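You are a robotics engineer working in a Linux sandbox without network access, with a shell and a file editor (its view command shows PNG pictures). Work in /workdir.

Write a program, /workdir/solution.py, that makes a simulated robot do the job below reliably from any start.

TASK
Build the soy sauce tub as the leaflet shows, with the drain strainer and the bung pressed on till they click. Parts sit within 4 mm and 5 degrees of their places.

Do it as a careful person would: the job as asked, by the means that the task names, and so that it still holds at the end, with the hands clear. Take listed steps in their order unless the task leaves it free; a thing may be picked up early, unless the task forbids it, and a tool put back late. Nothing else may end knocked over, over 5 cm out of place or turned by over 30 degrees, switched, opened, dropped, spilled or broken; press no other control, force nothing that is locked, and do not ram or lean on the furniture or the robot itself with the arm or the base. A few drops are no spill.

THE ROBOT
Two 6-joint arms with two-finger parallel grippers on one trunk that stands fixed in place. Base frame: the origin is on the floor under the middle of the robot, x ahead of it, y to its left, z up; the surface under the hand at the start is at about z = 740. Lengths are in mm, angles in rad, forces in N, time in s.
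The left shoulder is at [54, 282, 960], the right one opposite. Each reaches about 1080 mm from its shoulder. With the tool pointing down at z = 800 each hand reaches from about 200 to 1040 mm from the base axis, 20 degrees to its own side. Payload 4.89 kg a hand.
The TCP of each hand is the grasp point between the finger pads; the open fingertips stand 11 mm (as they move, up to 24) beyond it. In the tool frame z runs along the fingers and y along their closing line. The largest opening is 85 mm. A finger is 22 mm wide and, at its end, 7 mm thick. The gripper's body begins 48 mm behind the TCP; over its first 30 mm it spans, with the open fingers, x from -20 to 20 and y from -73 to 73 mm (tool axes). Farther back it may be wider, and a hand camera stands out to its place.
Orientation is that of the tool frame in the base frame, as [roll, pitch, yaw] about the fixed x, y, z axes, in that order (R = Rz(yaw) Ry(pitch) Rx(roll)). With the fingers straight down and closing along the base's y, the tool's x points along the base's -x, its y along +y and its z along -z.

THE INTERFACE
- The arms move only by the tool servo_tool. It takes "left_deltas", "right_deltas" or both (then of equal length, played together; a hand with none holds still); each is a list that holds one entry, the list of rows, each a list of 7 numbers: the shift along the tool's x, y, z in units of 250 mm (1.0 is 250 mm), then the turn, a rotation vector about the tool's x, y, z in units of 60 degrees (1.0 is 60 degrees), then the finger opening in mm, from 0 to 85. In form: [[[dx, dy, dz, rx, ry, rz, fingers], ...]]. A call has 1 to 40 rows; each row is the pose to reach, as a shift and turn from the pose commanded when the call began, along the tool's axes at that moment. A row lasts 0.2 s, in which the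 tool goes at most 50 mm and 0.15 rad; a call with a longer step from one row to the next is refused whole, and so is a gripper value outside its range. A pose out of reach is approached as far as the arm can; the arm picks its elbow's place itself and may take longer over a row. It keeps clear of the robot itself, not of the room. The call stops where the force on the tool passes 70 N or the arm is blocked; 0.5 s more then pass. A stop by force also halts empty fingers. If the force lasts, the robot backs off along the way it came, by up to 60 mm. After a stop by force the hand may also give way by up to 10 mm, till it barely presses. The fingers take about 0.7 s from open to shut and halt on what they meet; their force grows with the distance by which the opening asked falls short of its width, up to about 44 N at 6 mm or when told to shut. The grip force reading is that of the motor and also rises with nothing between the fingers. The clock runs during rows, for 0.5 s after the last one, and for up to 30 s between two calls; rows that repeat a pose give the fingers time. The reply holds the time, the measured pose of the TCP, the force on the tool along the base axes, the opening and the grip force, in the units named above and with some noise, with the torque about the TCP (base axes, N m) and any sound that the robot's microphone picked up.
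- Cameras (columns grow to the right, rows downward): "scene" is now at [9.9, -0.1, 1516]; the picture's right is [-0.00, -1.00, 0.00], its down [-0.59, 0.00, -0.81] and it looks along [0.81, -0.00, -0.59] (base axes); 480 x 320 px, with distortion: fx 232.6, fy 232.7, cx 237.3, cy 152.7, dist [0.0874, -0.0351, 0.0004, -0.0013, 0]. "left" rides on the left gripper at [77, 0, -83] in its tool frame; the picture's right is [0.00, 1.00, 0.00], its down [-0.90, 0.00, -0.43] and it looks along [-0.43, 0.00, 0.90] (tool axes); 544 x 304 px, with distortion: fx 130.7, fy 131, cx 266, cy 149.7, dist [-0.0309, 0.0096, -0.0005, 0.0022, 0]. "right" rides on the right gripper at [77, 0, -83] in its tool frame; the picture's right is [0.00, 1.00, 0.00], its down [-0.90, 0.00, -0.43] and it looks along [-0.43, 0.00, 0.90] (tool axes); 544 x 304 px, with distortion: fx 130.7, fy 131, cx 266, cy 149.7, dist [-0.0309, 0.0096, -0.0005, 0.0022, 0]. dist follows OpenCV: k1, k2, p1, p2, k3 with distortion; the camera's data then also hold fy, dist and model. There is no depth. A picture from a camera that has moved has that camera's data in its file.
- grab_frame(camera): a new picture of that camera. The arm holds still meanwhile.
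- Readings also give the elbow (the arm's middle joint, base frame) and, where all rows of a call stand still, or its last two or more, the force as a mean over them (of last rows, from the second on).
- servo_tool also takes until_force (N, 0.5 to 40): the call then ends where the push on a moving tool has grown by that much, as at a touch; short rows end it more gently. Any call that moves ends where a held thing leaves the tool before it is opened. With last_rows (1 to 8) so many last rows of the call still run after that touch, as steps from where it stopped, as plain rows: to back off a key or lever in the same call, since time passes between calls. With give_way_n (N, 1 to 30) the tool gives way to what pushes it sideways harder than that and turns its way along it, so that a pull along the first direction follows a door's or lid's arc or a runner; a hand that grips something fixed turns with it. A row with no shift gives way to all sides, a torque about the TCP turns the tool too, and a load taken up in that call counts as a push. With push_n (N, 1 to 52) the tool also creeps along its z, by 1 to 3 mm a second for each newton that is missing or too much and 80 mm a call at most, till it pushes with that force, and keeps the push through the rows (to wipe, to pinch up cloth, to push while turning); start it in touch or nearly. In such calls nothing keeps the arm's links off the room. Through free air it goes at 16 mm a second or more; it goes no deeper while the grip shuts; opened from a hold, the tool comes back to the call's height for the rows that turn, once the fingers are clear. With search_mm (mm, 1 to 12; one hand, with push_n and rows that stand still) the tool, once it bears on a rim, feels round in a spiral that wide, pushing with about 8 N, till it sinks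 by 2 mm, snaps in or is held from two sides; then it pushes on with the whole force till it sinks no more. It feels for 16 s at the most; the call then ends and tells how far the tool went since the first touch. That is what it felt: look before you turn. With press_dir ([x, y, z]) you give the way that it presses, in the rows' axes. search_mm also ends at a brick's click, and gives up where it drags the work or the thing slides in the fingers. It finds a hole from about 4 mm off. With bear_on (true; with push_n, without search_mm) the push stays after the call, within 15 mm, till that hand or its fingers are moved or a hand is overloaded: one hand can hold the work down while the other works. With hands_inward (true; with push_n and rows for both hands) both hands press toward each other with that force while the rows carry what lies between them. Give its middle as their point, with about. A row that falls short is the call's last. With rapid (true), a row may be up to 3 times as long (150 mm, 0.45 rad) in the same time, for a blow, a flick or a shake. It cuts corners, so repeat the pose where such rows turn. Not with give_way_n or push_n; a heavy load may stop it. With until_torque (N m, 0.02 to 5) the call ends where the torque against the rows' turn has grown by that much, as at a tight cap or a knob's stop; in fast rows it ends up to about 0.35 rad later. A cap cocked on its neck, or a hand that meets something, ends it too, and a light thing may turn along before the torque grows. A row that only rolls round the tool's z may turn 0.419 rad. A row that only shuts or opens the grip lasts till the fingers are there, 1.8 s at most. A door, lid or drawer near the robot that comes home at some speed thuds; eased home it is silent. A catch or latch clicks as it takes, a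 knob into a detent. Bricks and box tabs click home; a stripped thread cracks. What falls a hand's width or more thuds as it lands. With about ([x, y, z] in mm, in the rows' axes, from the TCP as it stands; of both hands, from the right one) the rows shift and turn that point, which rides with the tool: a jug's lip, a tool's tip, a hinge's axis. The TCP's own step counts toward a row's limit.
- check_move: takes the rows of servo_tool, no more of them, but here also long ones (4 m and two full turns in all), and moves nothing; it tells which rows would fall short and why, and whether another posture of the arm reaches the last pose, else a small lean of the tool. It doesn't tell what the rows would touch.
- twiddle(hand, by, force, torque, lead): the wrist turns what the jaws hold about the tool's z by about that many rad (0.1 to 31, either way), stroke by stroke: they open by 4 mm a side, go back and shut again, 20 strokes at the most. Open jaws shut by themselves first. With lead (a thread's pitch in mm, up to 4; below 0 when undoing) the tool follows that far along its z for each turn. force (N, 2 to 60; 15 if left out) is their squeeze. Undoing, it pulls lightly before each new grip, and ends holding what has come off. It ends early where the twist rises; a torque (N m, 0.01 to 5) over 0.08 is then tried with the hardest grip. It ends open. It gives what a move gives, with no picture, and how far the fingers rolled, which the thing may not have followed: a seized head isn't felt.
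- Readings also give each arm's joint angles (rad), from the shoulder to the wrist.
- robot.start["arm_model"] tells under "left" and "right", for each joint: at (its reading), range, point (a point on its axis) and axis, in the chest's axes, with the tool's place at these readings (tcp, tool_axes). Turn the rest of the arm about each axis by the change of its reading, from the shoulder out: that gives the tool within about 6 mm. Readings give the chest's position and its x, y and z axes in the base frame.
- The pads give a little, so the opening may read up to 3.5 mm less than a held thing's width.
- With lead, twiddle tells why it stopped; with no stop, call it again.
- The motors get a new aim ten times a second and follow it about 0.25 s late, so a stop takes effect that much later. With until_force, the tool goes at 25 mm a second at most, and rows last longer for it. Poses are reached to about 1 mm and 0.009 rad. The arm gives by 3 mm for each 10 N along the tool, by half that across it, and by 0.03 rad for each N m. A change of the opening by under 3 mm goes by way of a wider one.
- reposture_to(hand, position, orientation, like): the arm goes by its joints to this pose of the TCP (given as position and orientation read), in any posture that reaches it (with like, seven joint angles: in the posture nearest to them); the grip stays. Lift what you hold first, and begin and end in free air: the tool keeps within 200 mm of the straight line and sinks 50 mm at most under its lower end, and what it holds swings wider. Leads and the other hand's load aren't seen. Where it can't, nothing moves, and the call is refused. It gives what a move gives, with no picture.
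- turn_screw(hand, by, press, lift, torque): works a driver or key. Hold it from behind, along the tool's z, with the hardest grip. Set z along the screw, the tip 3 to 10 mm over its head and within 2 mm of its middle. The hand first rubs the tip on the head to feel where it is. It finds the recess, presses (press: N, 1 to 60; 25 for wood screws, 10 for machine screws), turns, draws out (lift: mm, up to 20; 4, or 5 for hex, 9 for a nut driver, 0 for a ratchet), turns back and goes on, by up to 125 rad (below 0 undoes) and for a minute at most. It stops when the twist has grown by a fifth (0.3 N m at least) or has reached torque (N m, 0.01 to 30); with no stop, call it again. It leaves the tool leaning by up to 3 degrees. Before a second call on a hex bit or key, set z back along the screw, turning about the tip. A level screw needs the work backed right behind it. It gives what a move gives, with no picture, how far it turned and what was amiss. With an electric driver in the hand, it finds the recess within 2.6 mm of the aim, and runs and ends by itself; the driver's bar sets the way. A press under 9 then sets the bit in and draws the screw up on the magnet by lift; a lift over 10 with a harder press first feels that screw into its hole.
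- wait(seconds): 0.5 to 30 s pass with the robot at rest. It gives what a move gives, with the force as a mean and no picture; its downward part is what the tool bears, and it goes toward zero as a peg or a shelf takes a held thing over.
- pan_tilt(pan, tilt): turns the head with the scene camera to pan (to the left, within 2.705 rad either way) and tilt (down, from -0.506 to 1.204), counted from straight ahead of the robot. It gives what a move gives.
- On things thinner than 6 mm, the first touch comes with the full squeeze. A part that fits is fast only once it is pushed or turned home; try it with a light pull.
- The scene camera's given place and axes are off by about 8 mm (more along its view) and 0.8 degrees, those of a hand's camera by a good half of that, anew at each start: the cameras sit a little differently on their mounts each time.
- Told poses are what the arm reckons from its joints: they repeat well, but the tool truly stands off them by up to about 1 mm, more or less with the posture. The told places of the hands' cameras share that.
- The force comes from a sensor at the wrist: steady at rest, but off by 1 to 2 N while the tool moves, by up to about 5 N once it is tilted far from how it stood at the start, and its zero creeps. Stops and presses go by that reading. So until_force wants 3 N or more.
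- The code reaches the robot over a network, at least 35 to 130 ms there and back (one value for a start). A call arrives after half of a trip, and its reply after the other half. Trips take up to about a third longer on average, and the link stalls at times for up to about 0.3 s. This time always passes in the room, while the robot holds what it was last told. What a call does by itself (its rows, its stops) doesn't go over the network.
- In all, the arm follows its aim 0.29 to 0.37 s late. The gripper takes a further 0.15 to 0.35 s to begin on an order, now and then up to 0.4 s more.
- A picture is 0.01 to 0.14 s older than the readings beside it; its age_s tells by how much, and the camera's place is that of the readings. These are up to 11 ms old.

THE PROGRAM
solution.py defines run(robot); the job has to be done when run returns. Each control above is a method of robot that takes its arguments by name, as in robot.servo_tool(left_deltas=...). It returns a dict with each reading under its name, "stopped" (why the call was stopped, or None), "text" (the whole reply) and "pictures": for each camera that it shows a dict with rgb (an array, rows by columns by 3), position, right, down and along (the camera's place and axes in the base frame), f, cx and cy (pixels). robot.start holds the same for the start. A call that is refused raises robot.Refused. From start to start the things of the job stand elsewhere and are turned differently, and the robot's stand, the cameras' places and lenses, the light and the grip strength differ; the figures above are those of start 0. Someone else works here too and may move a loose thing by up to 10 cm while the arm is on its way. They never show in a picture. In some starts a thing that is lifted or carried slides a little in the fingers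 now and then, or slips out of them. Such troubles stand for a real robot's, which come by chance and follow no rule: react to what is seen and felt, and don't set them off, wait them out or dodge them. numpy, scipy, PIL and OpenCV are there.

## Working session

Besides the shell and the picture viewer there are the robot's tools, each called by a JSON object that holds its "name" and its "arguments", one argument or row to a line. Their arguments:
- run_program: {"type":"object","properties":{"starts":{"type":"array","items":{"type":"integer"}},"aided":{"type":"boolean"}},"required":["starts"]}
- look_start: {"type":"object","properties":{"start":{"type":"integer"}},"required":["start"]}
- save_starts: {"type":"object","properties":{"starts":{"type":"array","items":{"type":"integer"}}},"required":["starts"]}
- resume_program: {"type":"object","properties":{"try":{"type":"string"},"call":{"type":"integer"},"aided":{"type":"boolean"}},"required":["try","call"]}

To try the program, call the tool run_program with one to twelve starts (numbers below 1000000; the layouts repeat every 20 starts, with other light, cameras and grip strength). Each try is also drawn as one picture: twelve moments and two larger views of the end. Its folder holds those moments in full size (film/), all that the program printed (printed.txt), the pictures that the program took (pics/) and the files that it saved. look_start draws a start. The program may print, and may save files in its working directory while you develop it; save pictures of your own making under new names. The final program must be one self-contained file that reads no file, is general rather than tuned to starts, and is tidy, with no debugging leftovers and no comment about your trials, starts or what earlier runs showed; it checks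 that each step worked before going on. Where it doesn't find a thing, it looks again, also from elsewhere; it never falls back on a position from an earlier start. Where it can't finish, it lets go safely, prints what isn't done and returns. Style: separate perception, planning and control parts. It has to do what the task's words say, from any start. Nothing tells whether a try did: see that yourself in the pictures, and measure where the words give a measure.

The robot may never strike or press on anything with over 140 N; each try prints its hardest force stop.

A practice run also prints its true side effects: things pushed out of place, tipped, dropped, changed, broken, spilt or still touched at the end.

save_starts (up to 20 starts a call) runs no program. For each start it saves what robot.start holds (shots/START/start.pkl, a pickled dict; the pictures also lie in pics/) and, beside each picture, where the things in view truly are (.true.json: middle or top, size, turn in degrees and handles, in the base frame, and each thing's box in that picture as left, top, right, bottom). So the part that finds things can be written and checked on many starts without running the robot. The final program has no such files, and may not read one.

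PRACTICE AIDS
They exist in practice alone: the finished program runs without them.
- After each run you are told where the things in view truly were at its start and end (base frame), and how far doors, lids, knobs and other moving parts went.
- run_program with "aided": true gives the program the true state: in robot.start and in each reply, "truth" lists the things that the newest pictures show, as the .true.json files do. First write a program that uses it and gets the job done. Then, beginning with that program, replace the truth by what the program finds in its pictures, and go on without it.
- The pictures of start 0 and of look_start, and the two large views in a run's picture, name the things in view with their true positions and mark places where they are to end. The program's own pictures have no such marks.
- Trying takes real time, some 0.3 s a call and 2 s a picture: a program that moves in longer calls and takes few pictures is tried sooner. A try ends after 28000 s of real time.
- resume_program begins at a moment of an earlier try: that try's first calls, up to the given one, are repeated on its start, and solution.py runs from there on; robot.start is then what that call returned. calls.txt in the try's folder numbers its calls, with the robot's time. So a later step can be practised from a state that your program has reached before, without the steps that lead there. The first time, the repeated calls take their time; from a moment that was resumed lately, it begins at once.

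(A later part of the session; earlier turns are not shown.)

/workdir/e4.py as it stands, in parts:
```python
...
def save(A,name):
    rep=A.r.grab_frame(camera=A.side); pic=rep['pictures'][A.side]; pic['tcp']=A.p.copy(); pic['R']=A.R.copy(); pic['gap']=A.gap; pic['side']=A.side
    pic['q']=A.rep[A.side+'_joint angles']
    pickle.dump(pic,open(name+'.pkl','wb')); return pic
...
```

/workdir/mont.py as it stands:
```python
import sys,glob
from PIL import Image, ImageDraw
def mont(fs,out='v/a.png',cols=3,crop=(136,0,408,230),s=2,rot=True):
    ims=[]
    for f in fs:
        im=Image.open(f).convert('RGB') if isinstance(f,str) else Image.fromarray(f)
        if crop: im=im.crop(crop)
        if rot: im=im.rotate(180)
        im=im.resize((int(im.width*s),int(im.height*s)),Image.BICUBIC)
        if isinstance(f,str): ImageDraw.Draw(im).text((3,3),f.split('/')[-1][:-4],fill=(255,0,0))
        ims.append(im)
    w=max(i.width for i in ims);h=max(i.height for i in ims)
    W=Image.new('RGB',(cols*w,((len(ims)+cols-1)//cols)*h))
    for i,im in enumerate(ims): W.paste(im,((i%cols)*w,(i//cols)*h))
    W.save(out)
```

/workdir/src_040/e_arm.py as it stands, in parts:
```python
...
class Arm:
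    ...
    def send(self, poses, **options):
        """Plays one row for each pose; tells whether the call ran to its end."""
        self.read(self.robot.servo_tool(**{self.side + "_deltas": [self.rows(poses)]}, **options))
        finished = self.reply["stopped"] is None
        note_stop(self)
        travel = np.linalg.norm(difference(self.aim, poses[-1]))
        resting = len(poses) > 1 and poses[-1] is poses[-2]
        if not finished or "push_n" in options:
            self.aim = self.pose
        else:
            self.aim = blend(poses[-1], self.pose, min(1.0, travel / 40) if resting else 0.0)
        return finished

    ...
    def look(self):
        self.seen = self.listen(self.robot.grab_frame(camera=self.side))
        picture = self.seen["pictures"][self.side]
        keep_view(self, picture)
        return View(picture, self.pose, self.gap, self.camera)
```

View /workdir/runs/040_start94/film.png

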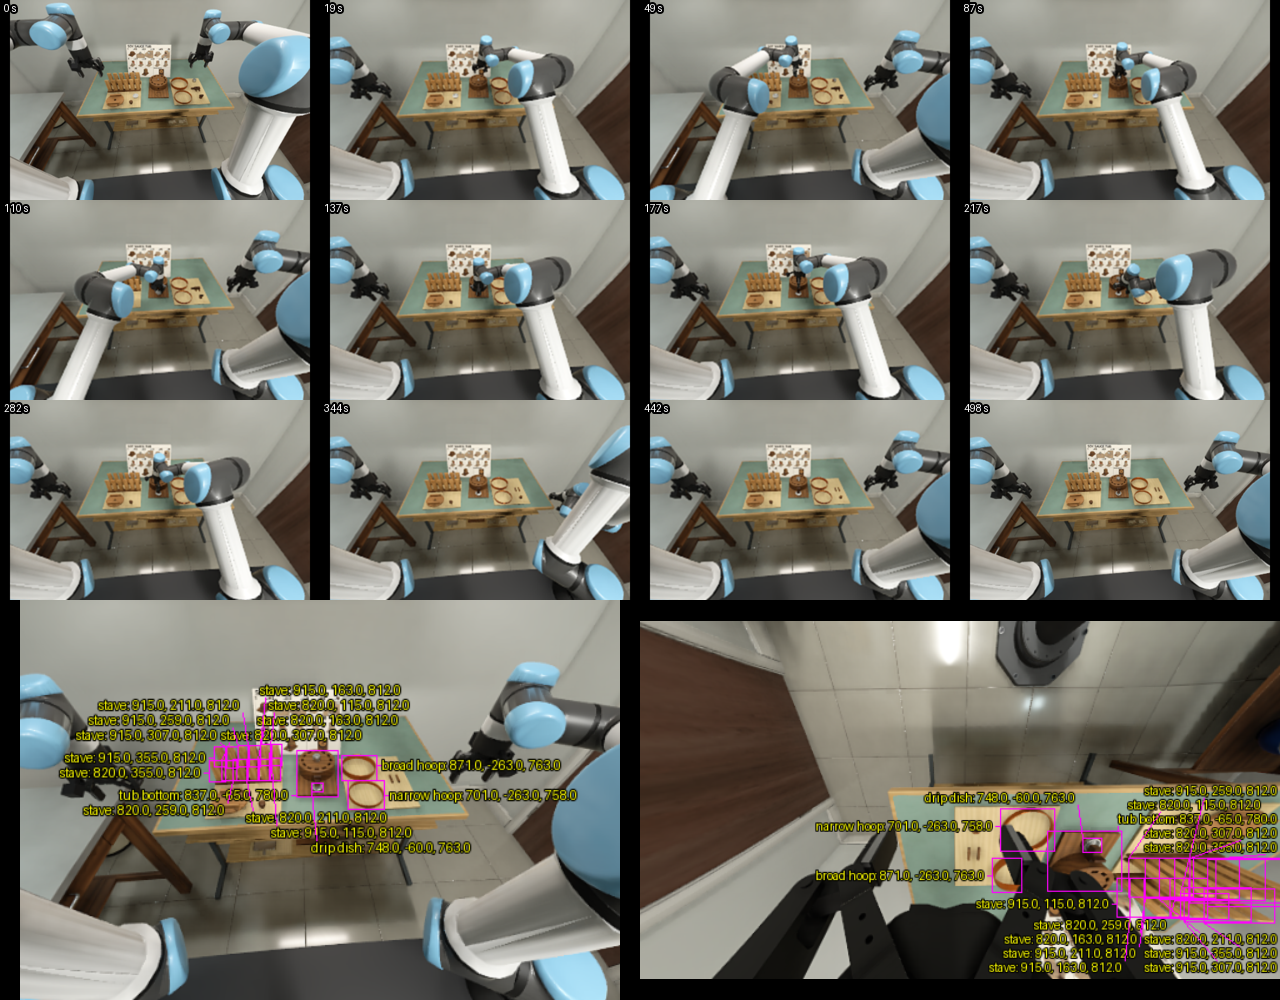

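```bash
cd /workdir; cat src/f_job.py
```

```text
# ======================================================================================================
# The job
# ======================================================================================================

class Lost(Exception):
    """Something is not as it was thought to be: what, the point round which to look, and the part in doubt, if any."""


class Job:
    VIEWS = {"right": ((700, -350), (870, -350), (740, -40)), "left": ((700, 300), (870, 330), (870, 150), (700, 130))}
    MORE_VIEWS = ((620, -200), (780, -520), (920, -200), (620, 0), (780, 240), (620, 420), (920, 440), (940, 60))
    TCP = np.zeros(3)
    # A carry counts as one effort, and as three where the part has to be put back.
    MOST_EFFORT, MOST_EFFORT_IN_ALL = 12, 45

    def __init__(self, robot):
        self.sounds, self.bench = [], Bench()
        self.arms = [Arm(robot, side, self.sounds) for side in ("right", "left")]
        self.parked, self.doubted, self.efforts = set(), set(), collections.Counter()

    # Getting about ------------------------------------------------------------------------------------

    def travel(self, arm, goal, room, skin=None, rest=1):
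        """Takes the arm to the goal on a free way, more slowly with a load; tells whether it got there."""
        step = 48 if skin is None else 32
        skin = hand_skin(round(arm.opening)) if skin is None else skin
        way = plan_route(arm.reach, room, arm.aim, goal, skin)
        if way is None:
            note("NO WAY", arm.aim[:3, 3], goal[:3, 3])
            return False
        self.parked.discard(arm)
        sabotage(self, arm, way, step)
        return arm.move(*way, step=step, rest=rest) and (not rest or np.linalg.norm(difference(goal, arm.pose)) < 5)

    def park(self, arm, room):
        aside = shift(500, 480 * arm.reach.sign, 1020) @ turn(y=180)
        if arm not in self.parked and self.travel(arm, aside, room, rest=0):
            self.parked.add(arm)

    def make_way(self, arm, room):
        for other in self.arms:
            if other is not arm:
                self.park(other, room)

    def look_at(self, arm, room, point, distance=250, **how):
        """A picture of the point, in a list; the list is empty where the arm can't get a view of it."""
        pose = plan_look(arm.reach, room, hand_skin(85), np.array(point, float), distance, **how)
        if pose is None:
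            return []
        self.make_way(arm, room)
        arm.opening = 85
        return [arm.look()] if self.travel(arm, pose, room) else []

    def arm_near(self, point):
        return self.arms[int(point[1] > 0)]

    # Finding things -----------------------------------------------------------------------------------

    def survey(self):
        """Finds the tub, calibrates both cameras on it and finds the trays and the parts."""
        high, views = Room([], TRAY + 130), []
        for arm in self.arms:
            for point in self.VIEWS[arm.side]:
                views += self.look_at(arm, high, (*point, TRAY))
            if self.bench.the(TUB) is None:
                self.locate(TUB, views[-1:], high)
            views += self.calibrate(arm, high)
        for kind in TRAYS:
            self.locate(kind, views, high)
        for point in self.MORE_VIEWS:
            self.bench.stock_rack(views)
            for kind in self.bench.missing():
                fit = self.bench.find(kind, views)
                note("found", kind.name, fit.support)
                if fit.support >= Bench.SURE:
                    self.bench.add(kind, fit.pose)
            if not self.bench.missing():
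                return
            views += self.look_at(self.arm_near(point), high, (*point, TRAY))
        self.take_stock(self.bench.the(TUB).middle)

    def locate(self, kind, views, room):
        """Finds the tub or a tray in these pictures, or else in new ones."""
        for point in ((760, -120), (760, 80), (900, -120), (900, 80), (780, -330), (780, 260), None):
            fit = self.bench.find_tub(views[-1:]) if kind is TUB else self.bench.find_tray(kind, views)
            note("located", kind.name, fit.support)
            if fit.support >= Bench.SURE:
                return self.bench.put(kind, fit.pose)
            if point:
                views = views + self.look_at(self.arm_near(point), room, (*point, TRAY))
        raise Stuck(f"the {kind.name} is nowhere to be seen")

    def calibrate(self, arm, room):
        for _ in range(3):
            tub, views = self.bench.the(TUB).pose, []
            top = apply(tub, (0, 0, DRUM_TOP))
            for roll, lean in ((0, 40), (-80, 15), (0, 15), (80, 15)):
                views += self.look_at(arm, room, top, 90, roll=roll, lean=lean, origin=self.TCP)
            if len(views) > 2:
                fit = calibrate(views, tub)
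                note("calibrated", fit.support, arm.camera.mount_error, fit.pose[:3, 3], heading(fit.pose))
                front = face_front(views, fit.pose)
                if fit.support > 0.8 and front.support > 0.6:
                    self.bench.put(TUB, front.pose)
                    return views
            arm.camera = Camera()
            self.locate(TUB, self.look_at(arm, room, tub[:3, 3]), room)
        raise Stuck(f"the {arm.side} camera can't be calibrated on the tub bottom")

    def take_stock(self, near, suspect=None, bars=(0.6, 0.55, 0.5)):
        """Looks round the point, then over either half of the table, till every part is accounted for. bars are
        the supports that a find needs in these three rounds."""
        bench, views, gone = self.bench, [], []
        x, y = np.clip(near[:2], (700, -520), (900, 400))
        rounds = [(self.arm_near(near), around((x, y), 250),
                   [(x + dx, y + dy) for dx, dy in ((0, 0), (-110, -80), (-110, 80), (40, 90), (40, -90))])]
        for arm in sorted(self.arms, key=lambda arm: arm is self.arm_near(near)):
            points = [point for point in self.MORE_VIEWS if self.arm_near(point) is arm]
            rounds.append((arm, around((790, 290 * arm.reach.sign), 350), [*self.VIEWS[arm.side], *points]))
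        self.arms[0].wait(2)
        for (arm, area, points), bar in zip(rounds, bars):
            room = bench.wary_room()
            fresh = [view for point in points for view in self.look_at(arm, room, (*point, TRAY), 240)]
            views += fresh
            for kind in (TUB, *TRAYS):
                bench.follow(kind, fresh)
            if suspect in bench.things:
                bench.things.remove(suspect)
                gone.append(suspect)
            gone += bench.review(fresh)
            while views and any(self.search(kind, views, area, gone, bar) for kind in bench.missing()):
                pass
            if not bench.missing():
                return
            note("MISSING", [kind.name for kind in bench.missing()])

    def search(self, kind, views, area, gone, bar):
        """Takes a close look at the likeliest places of a missing part; tells whether it was found with a support
        above the bar. It may still be where one of those that are gone was, or have dropped into its seat. A stave
        is set in anew even then, since the gap between two others looks much like one."""
        bench, step = self.bench, self.to_do()[0]
        seats = [step.base(bench) @ step.places[0]] if step.kind is kind else []
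        hints = seats + [thing.pose for thing in gone if thing.kind is kind and not bench.is_taken(kind, thing.pose)]
        for _ in range(2):
            guess = bench.identify(kind, views, area, hints)
            if guess.support < 0.35:
                break
            middle, close = apply(guess.pose, kind.middle), []
            room = Room(bench.solids() + [(kind.shape, raised(guess.pose, 15))], TRAY + 30)
            for roll, lean in ((0, 30), (-100, 10), (100, 10)):
                close += self.look_at(self.arm_near(middle), room, middle, 55 + kind.shape.radius / 3,
                                      roll=roll, lean=lean, origin=self.TCP)
            fit = bench.identify(kind, close + nearest_views(views, middle, 2), around(middle, 50),
                                 hints + [guess.pose])
            views += close
            note("searched", kind.name, fit.support, apply(fit.pose, kind.middle), tilt(fit.pose), heading(fit.pose), len(close))
            if fit.support > bar:
                thing = bench.add(kind, fit.pose)
                seated = fit.support > Bench.SURE and any(kind.is_alike(fit.pose, seat, 3.5, 3.5) for seat in seats)
                if seated and self.has_clicked(step) and kind is not STAVE:
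                    thing.on, thing.step = step.fixture, step
                return True
        return False

    # Handling one part --------------------------------------------------------------------------------

    def aim_at(self, carry):
        """Takes the hand over the part and sees from there whether it still lies as it did. A part that has been
        moved a little may fit its old place fairly well, so a fair fit does only after a search, or for a stave."""
        arm, thing, room = carry.arm, carry.thing, self.bench.room()
        self.make_way(arm, room)
        arm.opening = carry.grip.opening
        if not self.travel(arm, carry.hover(), room):
            arm.failed_picks.append(thing.pose @ carry.tool)
            raise Lost(f"The hand can't get over the {thing.kind.name}", arm.pose[:3, 3])
        views = [arm.look()]
        fit = self.bench.refit(thing, views)
        bar = 0.4 if thing.kind is STAVE or any(other.kind is thing.kind for other in self.bench.missed) else 0.6
        if 0.4 < fit.support < bar:
            fit = best_of(self.bench.refit(thing, views, offset) for offset in circle(3, 4))
        off = difference(thing.pose, fit.pose)
        note("before pick", fit.support, fit.count, off)
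        if fit.support < bar:
            raise self.miss(carry, f"The {thing.kind.name} isn't seen where it was")
        thing.pose = thing.pose @ shift(off[0]) if thing.racked and abs(off[1]) < 4 else fit.pose

    def pick(self, carry):
        """Grips the part and lifts it a little, unless it is held back."""
        arm, thing, grip = carry.arm, carry.thing, carry.grip
        pick = thing.pose @ carry.tool
        if arm.move(raised(pick, carry.hover()[2, 3] - pick[2, 3] - 12), pick, step=10, rest=1, until_force=8):
            arm.set_fingers(0)
            note("gripped", arm.gap, arm.pose[:3, 3] - pick[:3, 3], arm.force)
            if grip.least < arm.gap < grip.width + 3.5:
                carry.tool = carry.tool @ nudge(difference(pick, arm.pose) * (1, 0, 1, 0, 1, 0))
                free = arm.move(raised(arm.aim, 19), step=5, rest=1, until_force=4)
                note("lifted", free, arm.pose[2, 3] - pick[2, 3], arm.force)
                self.check_hold(carry)
                if free:
                    return
                arm.move(raised(arm.aim, pick[2, 3] - arm.pose[2, 3]), step=5, rest=1, until_force=8)
            arm.set_fingers(grip.opening)
        note("PICK FAILED", arm.pose[:3, 3] - pick[:3, 3], arm.force)
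        arm.move(raised(arm.aim, carry.hover()[2, 3] - pick[2, 3]), step=15)
        raise self.miss(carry, f"The {thing.kind.name} couldn't be picked up")

    def miss(self, carry, what):
        """Notes a pick that came to nothing, so that another grip or another place is preferred next time."""
        carry.arm.failed_picks.append(carry.thing.pose @ carry.tool)
        self.bench.missed.append(carry.thing)
        return Lost(what, carry.thing.middle, carry.thing)

    def check_hold(self, carry):
        arm, thing = carry.arm, carry.thing
        if arm.gap < min(0.4 * carry.grip.width, carry.grip.least) or "left the tool" in (arm.reply["stopped"] or ""):
            thing.pose = arm.pose @ inverse(carry.tool)
            note("DROPPED", thing.pose[:3, 3], extra(arm))
            self.bench.things.remove(thing)
            raise Lost(f"The {thing.kind.name} slipped out of the hand", thing.middle)

    def measure(self, carry, missed=False):
        """Sees how the part sits in the hand and where its seat is; tells whether the seat was seen. Of an upright
        strainer or key, the grip tells more than the picture does."""
        arm, thing, step = carry.arm, carry.thing, carry.step
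        view, thing.pose, thing.on = arm.look(), arm.pose @ inverse(carry.tool), None
        if not (carry.stood and thing.kind in (STRAINER, KEY)):
            fit = examine_held(thing.kind, thing.pose, view, self.bench.solids(thing), 1 if carry.stood else 3, missed)
            if fit.support >= Bench.SURE:
                thing.pose, carry.tool = fit.pose, inverse(fit.pose) @ arm.pose
        return step.on is None or self.bench.check(step.fixture, [view])

    def bring(self, carry):
        """Carries the part to its entry and sets it straight there; tells whether it got there."""
        arrived = self.travel(carry.arm, carry.stations(self.bench)[0], self.bench.room(carry.thing), carry.skin())
        self.check_hold(carry)
        for _ in range(3):
            if not (arrived and self.measure(carry)):
                return False
            entry = carry.stations(self.bench)[0]
            if np.abs(difference(carry.arm.aim, entry)).max() < 5:
                break
            carry.arm.move(entry, step=10, rest=1, until_force=6)
            self.check_hold(carry)
        return True

    def has_clicked(self, step):
        """Whether the part was heard to click home and not to come off since, if it is one that clicks."""
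        return not step.clicks or [sound for sound in self.sounds if sound in ("snap", "pop")][-1:] == ["snap"]

    def is_in(self, step, short):
        """A part that hasn't clicked has to be all the way down, where the fingertips may keep it from clicking."""
        return short <= (step.slack if self.has_clicked(step) else 1)

    def push(self, carry, end, way):
        """Pushes till the part goes no farther; gives how far it is short of its place."""
        arm, step = carry.arm, carry.step
        short = (end[:3, 3] - arm.pose[:3, 3]) @ way
        for count, force in enumerate(step.forces + step.forces[-1:]):
            ahead = (end[:3, 3] - arm.aim[:3, 3]) @ way + step.beyond
            all_the_way = arm.move(shift(*way * ahead) @ arm.aim, step=4, rest=1, until_force=force)
            self.check_hold(carry)
            before, short = short, (end[:3, 3] - arm.pose[:3, 3]) @ way
            note("push", force, short, arm.pose[:3, 3] - end[:3, 3], arm.force)
            on_rim = (count or step.kind is STAVE) and short > step.depth - 2
            at_rest = count and before - short < 0.4
            if all_the_way or on_rim or (short < 0.7 or at_rest) and self.has_clicked(step):
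                break
        return short

    def probe(self, carry):
        """Sets a stave that stands on the rim down on spot after spot round there, till it sinks in. If it were
        dragged, it would swivel in the fingers."""
        arm, rim = carry.arm, carry.arm.pose
        closing = unit(rim[:3, 1] * (1, 1, 0))
        for along, across in PROBES:
            spot = shift(*along * closing + across * np.cross(closing, (0, 0, 1))) @ rim
            arm.move(raised(arm.aim, 4), raised(spot, 4), raised(spot, -4.5), step=5, rest=1, until_force=9)
            self.check_hold(carry)
            note("PROBE", along, across, arm.pose[:3, 3] - spot[:3, 3], arm.force)
            if arm.pose[2, 3] < rim[2, 3] - 2.3:
                return

    def seat(self, carry):
        """Pushes the part into its seat, feeling round where it meets the rim; tells whether it is in."""
        arm, step = carry.arm, carry.step
        for width in (4, 6, 8, 8):
            (_, mouth, end), way = carry.stations(self.bench), step.base(self.bench)[:3, :3] @ step.way
            arm.move(mouth, step=8, rest=1, until_force=6)
            note("mouth", width, arm.pose[:3, 3] - mouth[:3, 3], arm.force)
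            self.check_hold(carry)
            short = self.push(carry, end, way)
            if step.kind is STAVE and step.feel and short > 0.6 * step.depth:
                # It stands on the rim, which tells how far it has slid in the fingers.
                carry.tool, end = raised(carry.tool, short - step.depth), raised(end, short - step.depth)
                self.probe(carry)
                short = self.push(carry, end, way)
            elif step.feel and not self.is_in(step, short):
                arm.send([arm.aim] * 2, push_n=step.feel, search_mm=width, press_dir=(way @ arm.aim[:3, :3]).tolist())
                note("SEARCH", arm.pose[:3, 3] - end[:3, 3], arm.force, extra(arm))
                short = self.push(carry, end, way)
            if self.is_in(step, short):
                return True
            arm.move(shift(*way * min(short - step.depth - 9, -5)) @ arm.aim, step=8, rest=1)
            self.check_hold(carry)
            self.measure(carry, missed=True)
        return False

    def let_go(self, carry):
        arm, thing = carry.arm, carry.thing
        thing.pose = arm.pose @ inverse(carry.tool)
        arm.set_fingers(carry.grip.release)
        arm.move(carry.hover(), step=15, rest=1)

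    def put_back(self, carry, pose):
        """Returns the part to where it lay, or else sets it down on what is below it."""
        carry.step = Step("its old place", carry.thing.kind, None, [pose], 14, (5,), feel=3 * carry.stood)
        carry.place = pose
        returned = self.bring(carry) and self.seat(carry)
        if not returned:
            carry.arm.set_down()
        self.let_go(carry)
        if returned:
            self.bench.things.remove(carry.thing)
            self.bench.add(carry.thing.kind, pose)

    def press(self, arm, thing, force):
        """Presses on the part's top with the shut fingers; tells whether it is as high as that of a seated one.
        Where the hand can't get there, the part has the benefit of the doubt."""
        room, opening = self.bench.room(), arm.opening
        touch, arm.opening = plan_touch(arm, room, thing), 0
        if touch is None or not self.travel(arm, raised(touch, 15), room, rest=0):
            note("NO TOUCH")
            arm.opening = opening
            return True
        arm.move(raised(touch, -9), step=5, rest=1, until_force=force)
        height, arm.opening = arm.pose[2, 3] - touch[2, 3], opening
        note("touch", height, arm.force, arm.gap)
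        arm.move(raised(arm.aim, 15 - min(height, 0)), step=15)
        return -4 < height < 3

    def drag(self, thing):
        """Draws a part that no grip gets at out of its tight place, if that can be done; it is then looked for anew."""
        room, plan = self.bench.room(), plan_drag(self.arms, self.bench, thing)
        if plan is None:
            return
        arm, touch, way = plan
        note("== DRAG", arm.side, thing.middle, way, 180 - tilt(touch))
        self.make_way(arm, room)
        arm.opening = 0
        if self.travel(arm, raised(touch, 15), room):
            if not arm.move(raised(touch, -12), step=5, rest=1, until_force=4):
                note("touched", arm.pose[:3, 3] - touch[:3, 3], arm.force)
                stride = max(np.linalg.norm(way) / 32, 4)
                stroke = [arm.aim] * 4 + list(arm.reach.leg(arm.aim, shift(*way) @ arm.aim, stride))
                arm.send(stroke + stroke[-1:], push_n=5, press_dir=(-arm.aim[2, :3]).tolist())
                note("dragged", arm.pose[:3, 3] - touch[:3, 3], arm.force, extra(arm))
            arm.move(raised(arm.aim, 30), step=15)
        raise Lost(f"The {thing.kind.name} lay too tight for a grip and is drawn aside", thing.middle + way, thing)

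    def confirm(self, carry):
        """Sees whether the part sits on its place, with the hand off it, and presses on a stave or a part that
        has yet to click. One that was laid on the table may have rolled or tipped, and is looked for anew."""
        thing, step = carry.thing, carry.step
        if step.on is None:
            raise Lost(f"The {thing.kind.name} is laid down for a better grip", thing.middle, thing)
        views = [carry.arm.look()]
        self.bench.check(step.fixture, views)
        thing.pose, thing.on = step.base(self.bench) @ carry.place, step.fixture
        note_truth(carry.arm, thing, self.bench.the(TUB).pose)
        sits = self.bench.sits(thing, views)
        if sits and (thing.kind is STAVE and step.on is TUB or not self.has_clicked(step)):
            sits = self.press(carry.arm, thing, 15 if step.clicks else 6)
        if not (sits and self.has_clicked(step)):
            raise Lost(f"The {thing.kind.name} doesn't sit on its place", thing.middle, thing)
        thing.step = step if step in LEAFLET else None

    def carry_out(self, carry):
        thing, step = carry.thing, carry.step
        note("==", step.name, carry.arm.side, thing.pose[:2, 3], 180 - tilt(carry.tool), carry.grip.width, carry.arm.reply["time_s"])
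        self.sounds.clear()
        self.aim_at(carry)
        origin = thing.pose
        self.pick(carry)
        if not (self.bring(carry) and self.seat(carry)):
            seat = carry.stations(self.bench)[2][:3, 3]
            note("PUT BACK")
            carry.arm.failed_picks.append(origin @ carry.tool)
            self.efforts[step] += 2
            self.put_back(carry, origin)
            raise Lost(f"The {thing.kind.name} didn't go in and is put back", seat)
        self.let_go(carry)
        self.confirm(carry)

    # The whole ----------------------------------------------------------------------------------------

    def to_do(self):
        return [step for step in LEAFLET if not any(thing.step is step for thing in self.bench.things)]

    def advance(self):
        """Does the next step of the leaflet, or brings a fallen part nearer to it."""
        step, *later = self.to_do()
        self.efforts[step] += 1
        if self.efforts[step] > self.MOST_EFFORT or sum(self.efforts.values()) > self.MOST_EFFORT_IN_ALL:
            raise Stuck("too much went wrong")
        for looked_again in (False, True):
            carry = plan_step(self.arms, self.bench, step, [other for other in later if other.kind is step.kind])
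            if carry:
                return self.carry_out(carry)
            note("NO PLAN", step.name)
            if not looked_again:
                thing = next(iter(self.bench.loose(step.kind)), None)
                self.take_stock((thing or self.bench.the(TUB)).middle, thing, (0.5, 0.47, 0.44))
                if self.to_do()[:1] != [step]:
                    return None
        for thing in self.bench.loose(step.kind):
            self.drag(thing)
        raise Stuck(f"no hand can bring the {step.kind.name} to its place" if self.bench.loose(step.kind)
                    else f"the {step.kind.name} is nowhere to be seen")

    def inspect(self):
        """Looks the finished tub over, in case a part that shows from outside has been knocked off its place."""
        bench, arm = self.bench, self.arm_near(self.bench.the(TUB).middle)
        for kinds in ((BUNG, LID, NARROW_HOOP), (KEY, SPIGOT, DISH, BROAD_HOOP)):
            views = self.look_at(arm, bench.room(), bench.the(kinds[0]).middle, 50, lean=30, origin=self.TCP)
            bench.check(TUB, views)
            for thing in map(bench.the, kinds):
                if thing.kind not in self.doubted and not bench.sits(thing, views, 7, 0.38):
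                    thing.step = None
                    self.doubted.add(thing.kind)
                    raise Lost(f"The {thing.kind.name} seems to have left its place", thing.middle, thing)

    def build(self):
        """Does the leaflet's steps in their order, and takes stock whenever something is amiss."""
        while True:
            checkpoint(self)
            try:
                if not self.to_do():
                    return self.inspect()
                self.advance()
            except Lost as lost:
                print(f"{lost.args[0]}; looking again.")
                self.take_stock(*lost.args[1:])

    def withdraw(self):
        """Sets down whatever a hand still holds and takes both hands out of the way."""
        for arm in self.arms:
            if arm.opening == 0 and arm.gap > 1:
                arm.set_down()
                arm.set_fingers(min(arm.gap + 12, 85))
            self.park(arm, self.bench.room() if not self.to_do() else self.bench.wary_room())

    def run(self):
        """Builds the tub. Whatever stops that, the hands let go safely."""
        try:
            if not restore(self):
                self.survey()
            self.build()
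            print("The tub is built.")
        except Exception as trouble:
            undone = ", ".join(step.name for step in self.to_do()) or "the last check"
            print(f"Stopped: {trouble}. Not done: {undone}.")
        self.withdraw()
```

```bash
cd /workdir; sed -n 95,185p runs/040_start94/calls.txt | tr '\n' ';' | sed 's/servo_tool/sv/g; s/grab_frame/gf/g'; echo; ls runs/040_start94/film; cat dev.py
```

```text
95 188.8 s sv;96 188.8 s gf;97 191.1 s sv;98 191.1 s gf;99 197.5 s sv;100 197.5 s gf;101 201.3 s sv;102 201.4 s gf;103 206.2 s sv;104 208.4 s sv;105 208.4 s gf;106 217.1 s sv;107 217.2 s gf;108 221.0 s sv;109 221.0 s gf;110 225.9 s sv;111 228.0 s sv;112 228.1 s gf;113 234.4 s sv;114 237.0 s sv;115 237.1 s gf;116 239.1 s sv;117 239.2 s gf;118 241.2 s sv;119 241.3 s gf;120 243.3 s sv;121 243.3 s gf;122 245.3 s sv;123 245.4 s gf;124 248.4 s sv;125 248.5 s gf;126 251.5 s sv;127 251.6 s gf;128 254.6 s sv;129 254.6 s gf;130 267.0 s sv;131 270.6 s sv;132 270.6 s gf;133 274.5 s sv;134 274.5 s gf;135 279.4 s sv;136 281.7 s sv;137 281.8 s gf;138 294.6 s sv;139 294.6 s gf;140 298.4 s sv;141 298.5 s gf;142 303.6 s sv;143 305.7 s sv;144 305.8 s gf;145 312.0 s sv;146 312.0 s gf;147 314.0 s sv;148 314.1 s gf;149 317.1 s sv;150 317.2 s gf;151 319.6 s sv;152 319.6 s gf;153 322.7 s sv;154 322.8 s gf;155 325.7 s sv;156 325.8 s gf;157 329.0 s sv;158 329.0 s gf;159 343.9 s sv;160 344.0 s gf;161 347.8 s sv;162 347.9 s gf;163 352.7 s sv;164 354.9 s sv;165 354.9 s gf;166 371.2 s sv;167 371.2 s gf;168 375.2 s sv;169 375.3 s gf;170 380.1 s sv;171 382.3 s sv;172 382.3 s gf;173 386.8 s wait;174 391.2 s sv;175 391.3 s gf;176 393.1 s sv;177 393.2 s gf;178 395.4 s sv;179 395.4 s gf;180 397.3 s sv;181 397.3 s gf;182 399.3 s sv;183 399.4 s gf;184 405.7 s sv;185 405.7 s gf;
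00_0s.png
01_19s.png
02_49s.png
03_87s.png
04_110s.png
05_137s.png
06_177s.png
07_217s.png
08_282s.png
09_344s.png
10_442s.png
11_498s.png
import pickle,glob,sys,os
from PIL import Image
from mont import mont
for f in sorted(glob.glob('/workdir/src/[a-y]_*.py')): exec(compile(open(f).read(),f,'exec'))
np.set_printoptions(precision=2,suppress=True,linewidth=170)
MOUNT=np.eye(4); MOUNT[:3,:3]=Rotation.from_matrix(np.array([[0,1,0],[-.903,0,-.4297],[-.4297,0,.903]]).T).as_matrix(); MOUNT[:3,3]=77,0,-83
H2={'right':np.array([1.057, -3.512, 3.21, 0.57*.573, -0.018*.573, -0.492*.573]),'left':np.array([3.736, 2.914, 5.36, 0.144*.573, -0.248*.573, -0.478*.573])}
def cam(m):
    c=Camera(); c.mount_error=m; return c
def V2(n,run='runs/006_start2'):
    p=pickle.load(open(f'{run}/{n}.pkl','rb'))
    side=p.get('side') or ('left' if n.split('_')[0] in('lid','bung','dish','stave') else 'right')
    v=View(p,np.eye(4),p.get('gap',85),cam(H2[side])); v.tool=v.told@inverse(MOUNT); return v
def overlay(view,items,s=5,size=None,name='',reach=1.5,cen=None,gamma=.7,screens=()):
    E=[(Edges(view,sh,po,reach,screens),po) for sh,po in items]
    uv=np.concatenate([view.project(apply(po,e.points)) for e,po in E])
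    if not len(uv): uv=np.concatenate([view.project(apply(po,sh.points)) for sh,po in items])
    c=(uv.min(0)+uv.max(0))/2 if cen is None else view.project(np.array(cen,float))
    if s is None: s=min(np.array(size)/(np.ptp(uv,axis=0)+14))
    size=size or (400,400)
    M=np.array([[-s,0,s*c[0]+size[0]/2],[0,-s,s*c[1]+size[1]/2]])
    im=cv2.warpAffine(view.rgb,M,size,flags=cv2.INTER_CUBIC)
    im=np.ascontiguousarray((255*np.clip(im,0,1)**gamma).astype(np.uint8))
    for e,po in E:
        if not len(e.points): continue
        m=e.misses(inverse(view.pose)@po)
        for q,ok in zip(view.project(apply(po,e.points))@M[:,:2].T+M[:,2],(np.abs(m)<.7)&(e.strength>.05)):
            cv2.circle(im,(int(q[0]*16),int(q[1]*16)),14,(0,255,255) if ok else (255,0,255),-1,cv2.LINE_AA,4)
    cv2.putText(im,name,(3,12),0,.45,(255,0,0),1)
    return im
def show(ims,cols=4,out='v/a.png'): mont(ims,out=out,cols=cols,crop=None,s=1,rot=False)
def fitdims(make,views,x0,spread,reaches=(2.5,2,1.5,1.5,1.2)):
    """make(x)->(shape,pose); linearised by re-matching nearest points"""
    x=np.array(x0,float); spread=np.array(spread,float)
    for reach in reaches:
        sh,po=make(x); E=[Edges(v,sh,po,reach) for v in views]; W=apply(po,sh.points)
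        D=[]
        for k in range(len(x)):
            s2,p2=make(x+1e-4*np.eye(len(x))[k]); W2=apply(p2,s2.points)
            from scipy.spatial import cKDTree
            d,j=cKDTree(W2).query(W); D.append((W2[j]-W)/1e-4*(d<1e-2)[:,None])
        D=np.array(D); xl=x.copy()
        def res(y):
            Wy=W+np.tensordot(y-xl,D,1)
            return np.concatenate([np.sum((e.view.project(Wy[e.index])-e.found)*e.across,1) for e in E])
        x,cov=solve(res,x,spread,np.concatenate([e.weight for e in E]),.5*reach,np.array(x0,float))
    return x,np.sqrt(np.diag(cov))
import json,time
def startviews(st):
    d=pickle.load(open(f'shots/{st}/start.pkl','rb')); out=[]
    for s in ('left','right'):
        v=View(d['pictures'][s],np.eye(4),85,Camera()); v.tool=v.told@inverse(MOUNT); out.append(v)
    return out
def truetub(st):
    t=json.load(open(f'shots/{st%20}/pics/000_scene.true.json'))['things'][0]
    return upright(*t['centre'][:2],740,t['yaw']+90)@shift(36)
def loadview(f,m):
    p=pickle.load(open(f,'rb')); return View(p,p['tool'],p['gap'],m)
def survey(st):
    r=f'runs/011_start{st}'; S=[];C=[]; tubs=[]
    for side in ('right','left'):
        m=Camera(); c=[loadview(f,m) for f in sorted(glob.glob(f'{r}/{side}_c*.pkl'))]; tubs.append(calibrate(c,truetub(st)).pose)
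        C+=c; S+=[loadview(f,m) for f in sorted(glob.glob(f'{r}/{side}_s*.pkl'))]
    return S,C,tubs
def camof(d):
    c=Camera(); c.__dict__.update(d)
    if 'colour_doubt' not in d: c.drum_colour=np.array([[1,.5,0],[0,1,-.25],[0,0,1]])@c.drum_colour; c.colour_doubt=np.zeros(3)
    return c
def RV(run,n):
    p=pickle.load(open(f'/workdir/runs/{run}/v{n}.pkl','rb')); c=camof(p['camera']); return View(p,p['tool'],p['gap'],c)
def raw(view,cen,s=4,size=(400,400),name='',gamma=.7):
    c=view.project(np.array(cen,float)); M=np.array([[-s,0,s*c[0]+size[0]/2],[0,-s,s*c[1]+size[1]/2]])
    im=np.ascontiguousarray((255*np.clip(cv2.warpAffine(view.rgb,M,size,flags=cv2.INTER_CUBIC),0,1)**gamma).astype(np.uint8)); cv2.putText(im,name,(3,12),0,.45,(255,0,0),1); return im
note=lambda *a:None
def fitdims(make,views,x0,spread,reaches=(3,2.5,2,1.5,1.5,1.2),poses=None):
    """make(x)->(shape,pose); poses: optional per-view frame"""
    from scipy.spatial import cKDTree
    x0=np.array(x0,float); x=x0.copy(); spread=np.array(spread,float); poses=poses or [np.eye(4)]*len(views)
    for reach in reaches:
        sh,po=make(x); E=[Edges(v,sh,P@po,reach) for v,P in zip(views,poses)]; W=apply(po,sh.points); D=[]
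        for k in range(len(x)):
            s2,p2=make(x+1e-4*np.eye(len(x))[k]); W2=apply(p2,s2.points)
            d,j=cKDTree(W2).query(W); D.append((W2[j]-W)/1e-4*(d<1e-2)[:,None])
        D=np.array(D); xl=x.copy()
        def res(y):
            Wy=W+np.tensordot(y+x0-xl,D,1)
            return np.concatenate([np.sum((e.view.project(apply(P,Wy[e.index]))-e.found)*e.across,1) for e,P in zip(E,poses)])
        x=x0+solve(res,x-x0,spread,np.concatenate([e.weight for e in E]),.5*reach)
    return x,np.mean(np.abs(res(x-x0))<.5)
def calviews(run):
    out=[];P=[]
    for ns in ((3,4,5,6),(11,12,13,14)):
        c=Camera(); V=[RV(run,n) for n in ns]
        for v in V: v.camera=c
        f=calibrate(V,truetub(int(run.split('start')[1]))); out+=V; P+=[f.pose]*4
    return out,P
def loadcp(run,k):
    st=pickle.load(open(f'/workdir/runs/{run}/cp{k}.pkl','rb')); b=Bench(); b.things=load_things(st)
    class A: pass
    arms=[]
    for side,(aim,op,cam,pk) in zip(('right','left'),st['arms']):
        a=A(); a.failed_picks=[]; a.side=side; a.aim=aim; a.opening=op; a.reach=Reach(side); a.camera=camof(cam); arms.append(a)
    return b,arms
def truth(run,n):
    t=pickle.load(open(f'/workdir/runs/{run}/v{n}.pkl','rb'))['truth']; return t['things'] if isinstance(t,dict) else t
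def surveyed(run,nv=15):
    V=[RV(run,n) for n in range(nv)]
    for v in V[:7]: v.camera=V[7].camera if 0 else RV(run,[n for n in range(15,40) if pickle.load(open(f'/workdir/runs/{run}/v{n}.pkl','rb'))['side']=='right'][0]).camera
    cl=RV(run,[n for n in range(15,50) if pickle.load(open(f'/workdir/runs/{run}/v{n}.pkl','rb'))['side']=='left'][0]).camera
    for v in V[7:]: v.camera=cl
    b=Bench(); b.things.append(Thing(TUB,pickle.load(open(f'/workdir/runs/{run}/cp0.pkl','rb'))['tub'])); return b,V
def top(b,cen,R=130,s=2,name='',extra=None):
    room=b.room(); c=(np.array(cen[:2])-room.CORNER).astype(int)
    h=room.heights[c[0]-R:c[0]+R,c[1]-R:c[1]+R][::-1,::-1]
    im=cv2.applyColorMap(np.uint8(np.clip(np.sqrt(np.maximum(h-740,0)/200)*255,0,255)),cv2.COLORMAP_TURBO)[...,::-1]
    im=cv2.resize(np.ascontiguousarray(im),None,fx=s,fy=s,interpolation=cv2.INTER_NEAREST); cv2.putText(im,name,(3,12),0,.45,(255,255,255),1); return im
def lastcp(run): return max(int(f.split('cp')[-1][:-4]) for f in glob.glob(f'/workdir/runs/{run}/cp*.pkl'))
def PV(run,name,camera,gap=85):
    d=json.load(open(f'/workdir/runs/{run}/pics/{name}.json')); d['rgb']=np.array(Image.open(f'/workdir/runs/{run}/pics/{name}.png').convert('RGB'))
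    v=View(d,np.eye(4),gap,camera); v.tool=v.told@inverse(MOUNT); return v
```

```bash
cd /workdir; ls runs/040_start94/pics/*.png | sed 's/.*\///; s/.png//' | tr '\n' ' '; sed -n 40,95p runs/040_start94/calls.txt | tr '\n' ';' | sed 's/servo_tool/sv/g; s/grab_frame/gf/g'; head -3 runs/040_start94/calls.txt
cat > x/p94.py <<'E'
from PIL import Image, ImageDraw
N=['074_left','078_right','084_right','093_right','096_right','102_right','107_right','111_right','113_right']
W=Image.new('RGB',(1500,1260))
for k,n in enumerate(N):
    im=Image.open(f'runs/040_start94/pics/{n}.png').convert('RGB')
    im=im.crop((166,70,366,238)).resize((500,420),Image.LANCZOS).rotate(180); ImageDraw.Draw(im).text((4,4),n,fill=(255,0,0)); W.paste(im,(k%3*500,k//3*420))
W.save('v/a.png')
E
python x/p94.py
```

```text
000_left 000_right 000_scene 003_right 006_right 008_right 011_right 013_right 016_right 018_right 022_left 024_left 027_left 029_left 031_left 034_left 036_left 039_left 043_right 050_right 056_right 060_left 067_left 074_left 078_right 084_right 093_right 096_right 102_right 107_right 111_right 113_right 115_right 118_right 120_right 122_right 125_right 128_right 131_right 133_right 136_right 140_left 142_left 144_left 146_left 148_left 151_left 153_left 155_left 159_right 161_right 165_right 167_right 170_right 173_right 175_right 177_right 180_right 182_right 184_right 186_right 188_right 191_right 193_right 196_right 199_right 201_right 204_right 208_right 210_right 212_right 214_right 216_right 218_right 220_right 224_right 226_right 228_right 231_right 235_left 237_left 239_left 241_left 243_left 245_left 247_left 249_left 253_right 255_right 258_right 40 86.8 s gf;41 88.3 s sv;42 90.4 s sv;43 92.0 s sv;44 93.8 s sv;45 93.8 s gf;46 97.8 s sv;47 101.0 s sv;48 101.1 s gf;49 103.1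 s sv;50 105.4 s sv;51 107.3 s sv;52 110.2 s sv;53 110.2 s gf;54 111.7 s sv;55 113.5 s sv;56 114.8 s sv;57 116.3 s sv;58 117.9 s sv;59 118.0 s gf;60 122.4 s sv;61 126.0 s sv;62 126.1 s gf;63 128.4 s sv;64 130.2 s sv;65 132.2 s sv;66 136.8 s sv;67 136.9 s gf;68 138.6 s sv;69 140.0 s sv;70 141.1 s sv;71 149.2 s sv;72 150.3 s sv;73 151.9 s sv;74 153.6 s sv;75 153.7 s gf;76 157.5 s sv;77 157.6 s gf;78 160.0 s sv;79 161.7 s sv;80 163.7 s sv;81 167.7 s sv;82 167.8 s gf;83 169.2 s sv;84 171.5 s sv;85 173.1 s sv;86 174.7 s sv;87 174.7 s gf;88 177.3 s wait;89 182.2 s sv;90 182.2 s gf;91 184.2 s sv;92 184.3 s gf;93 186.3 s sv;94 186.4 s gf;95 188.8 s sv;1 2.0 s servo_tool
2 4.0 s servo_tool
3 4.1 s grab_frame
```

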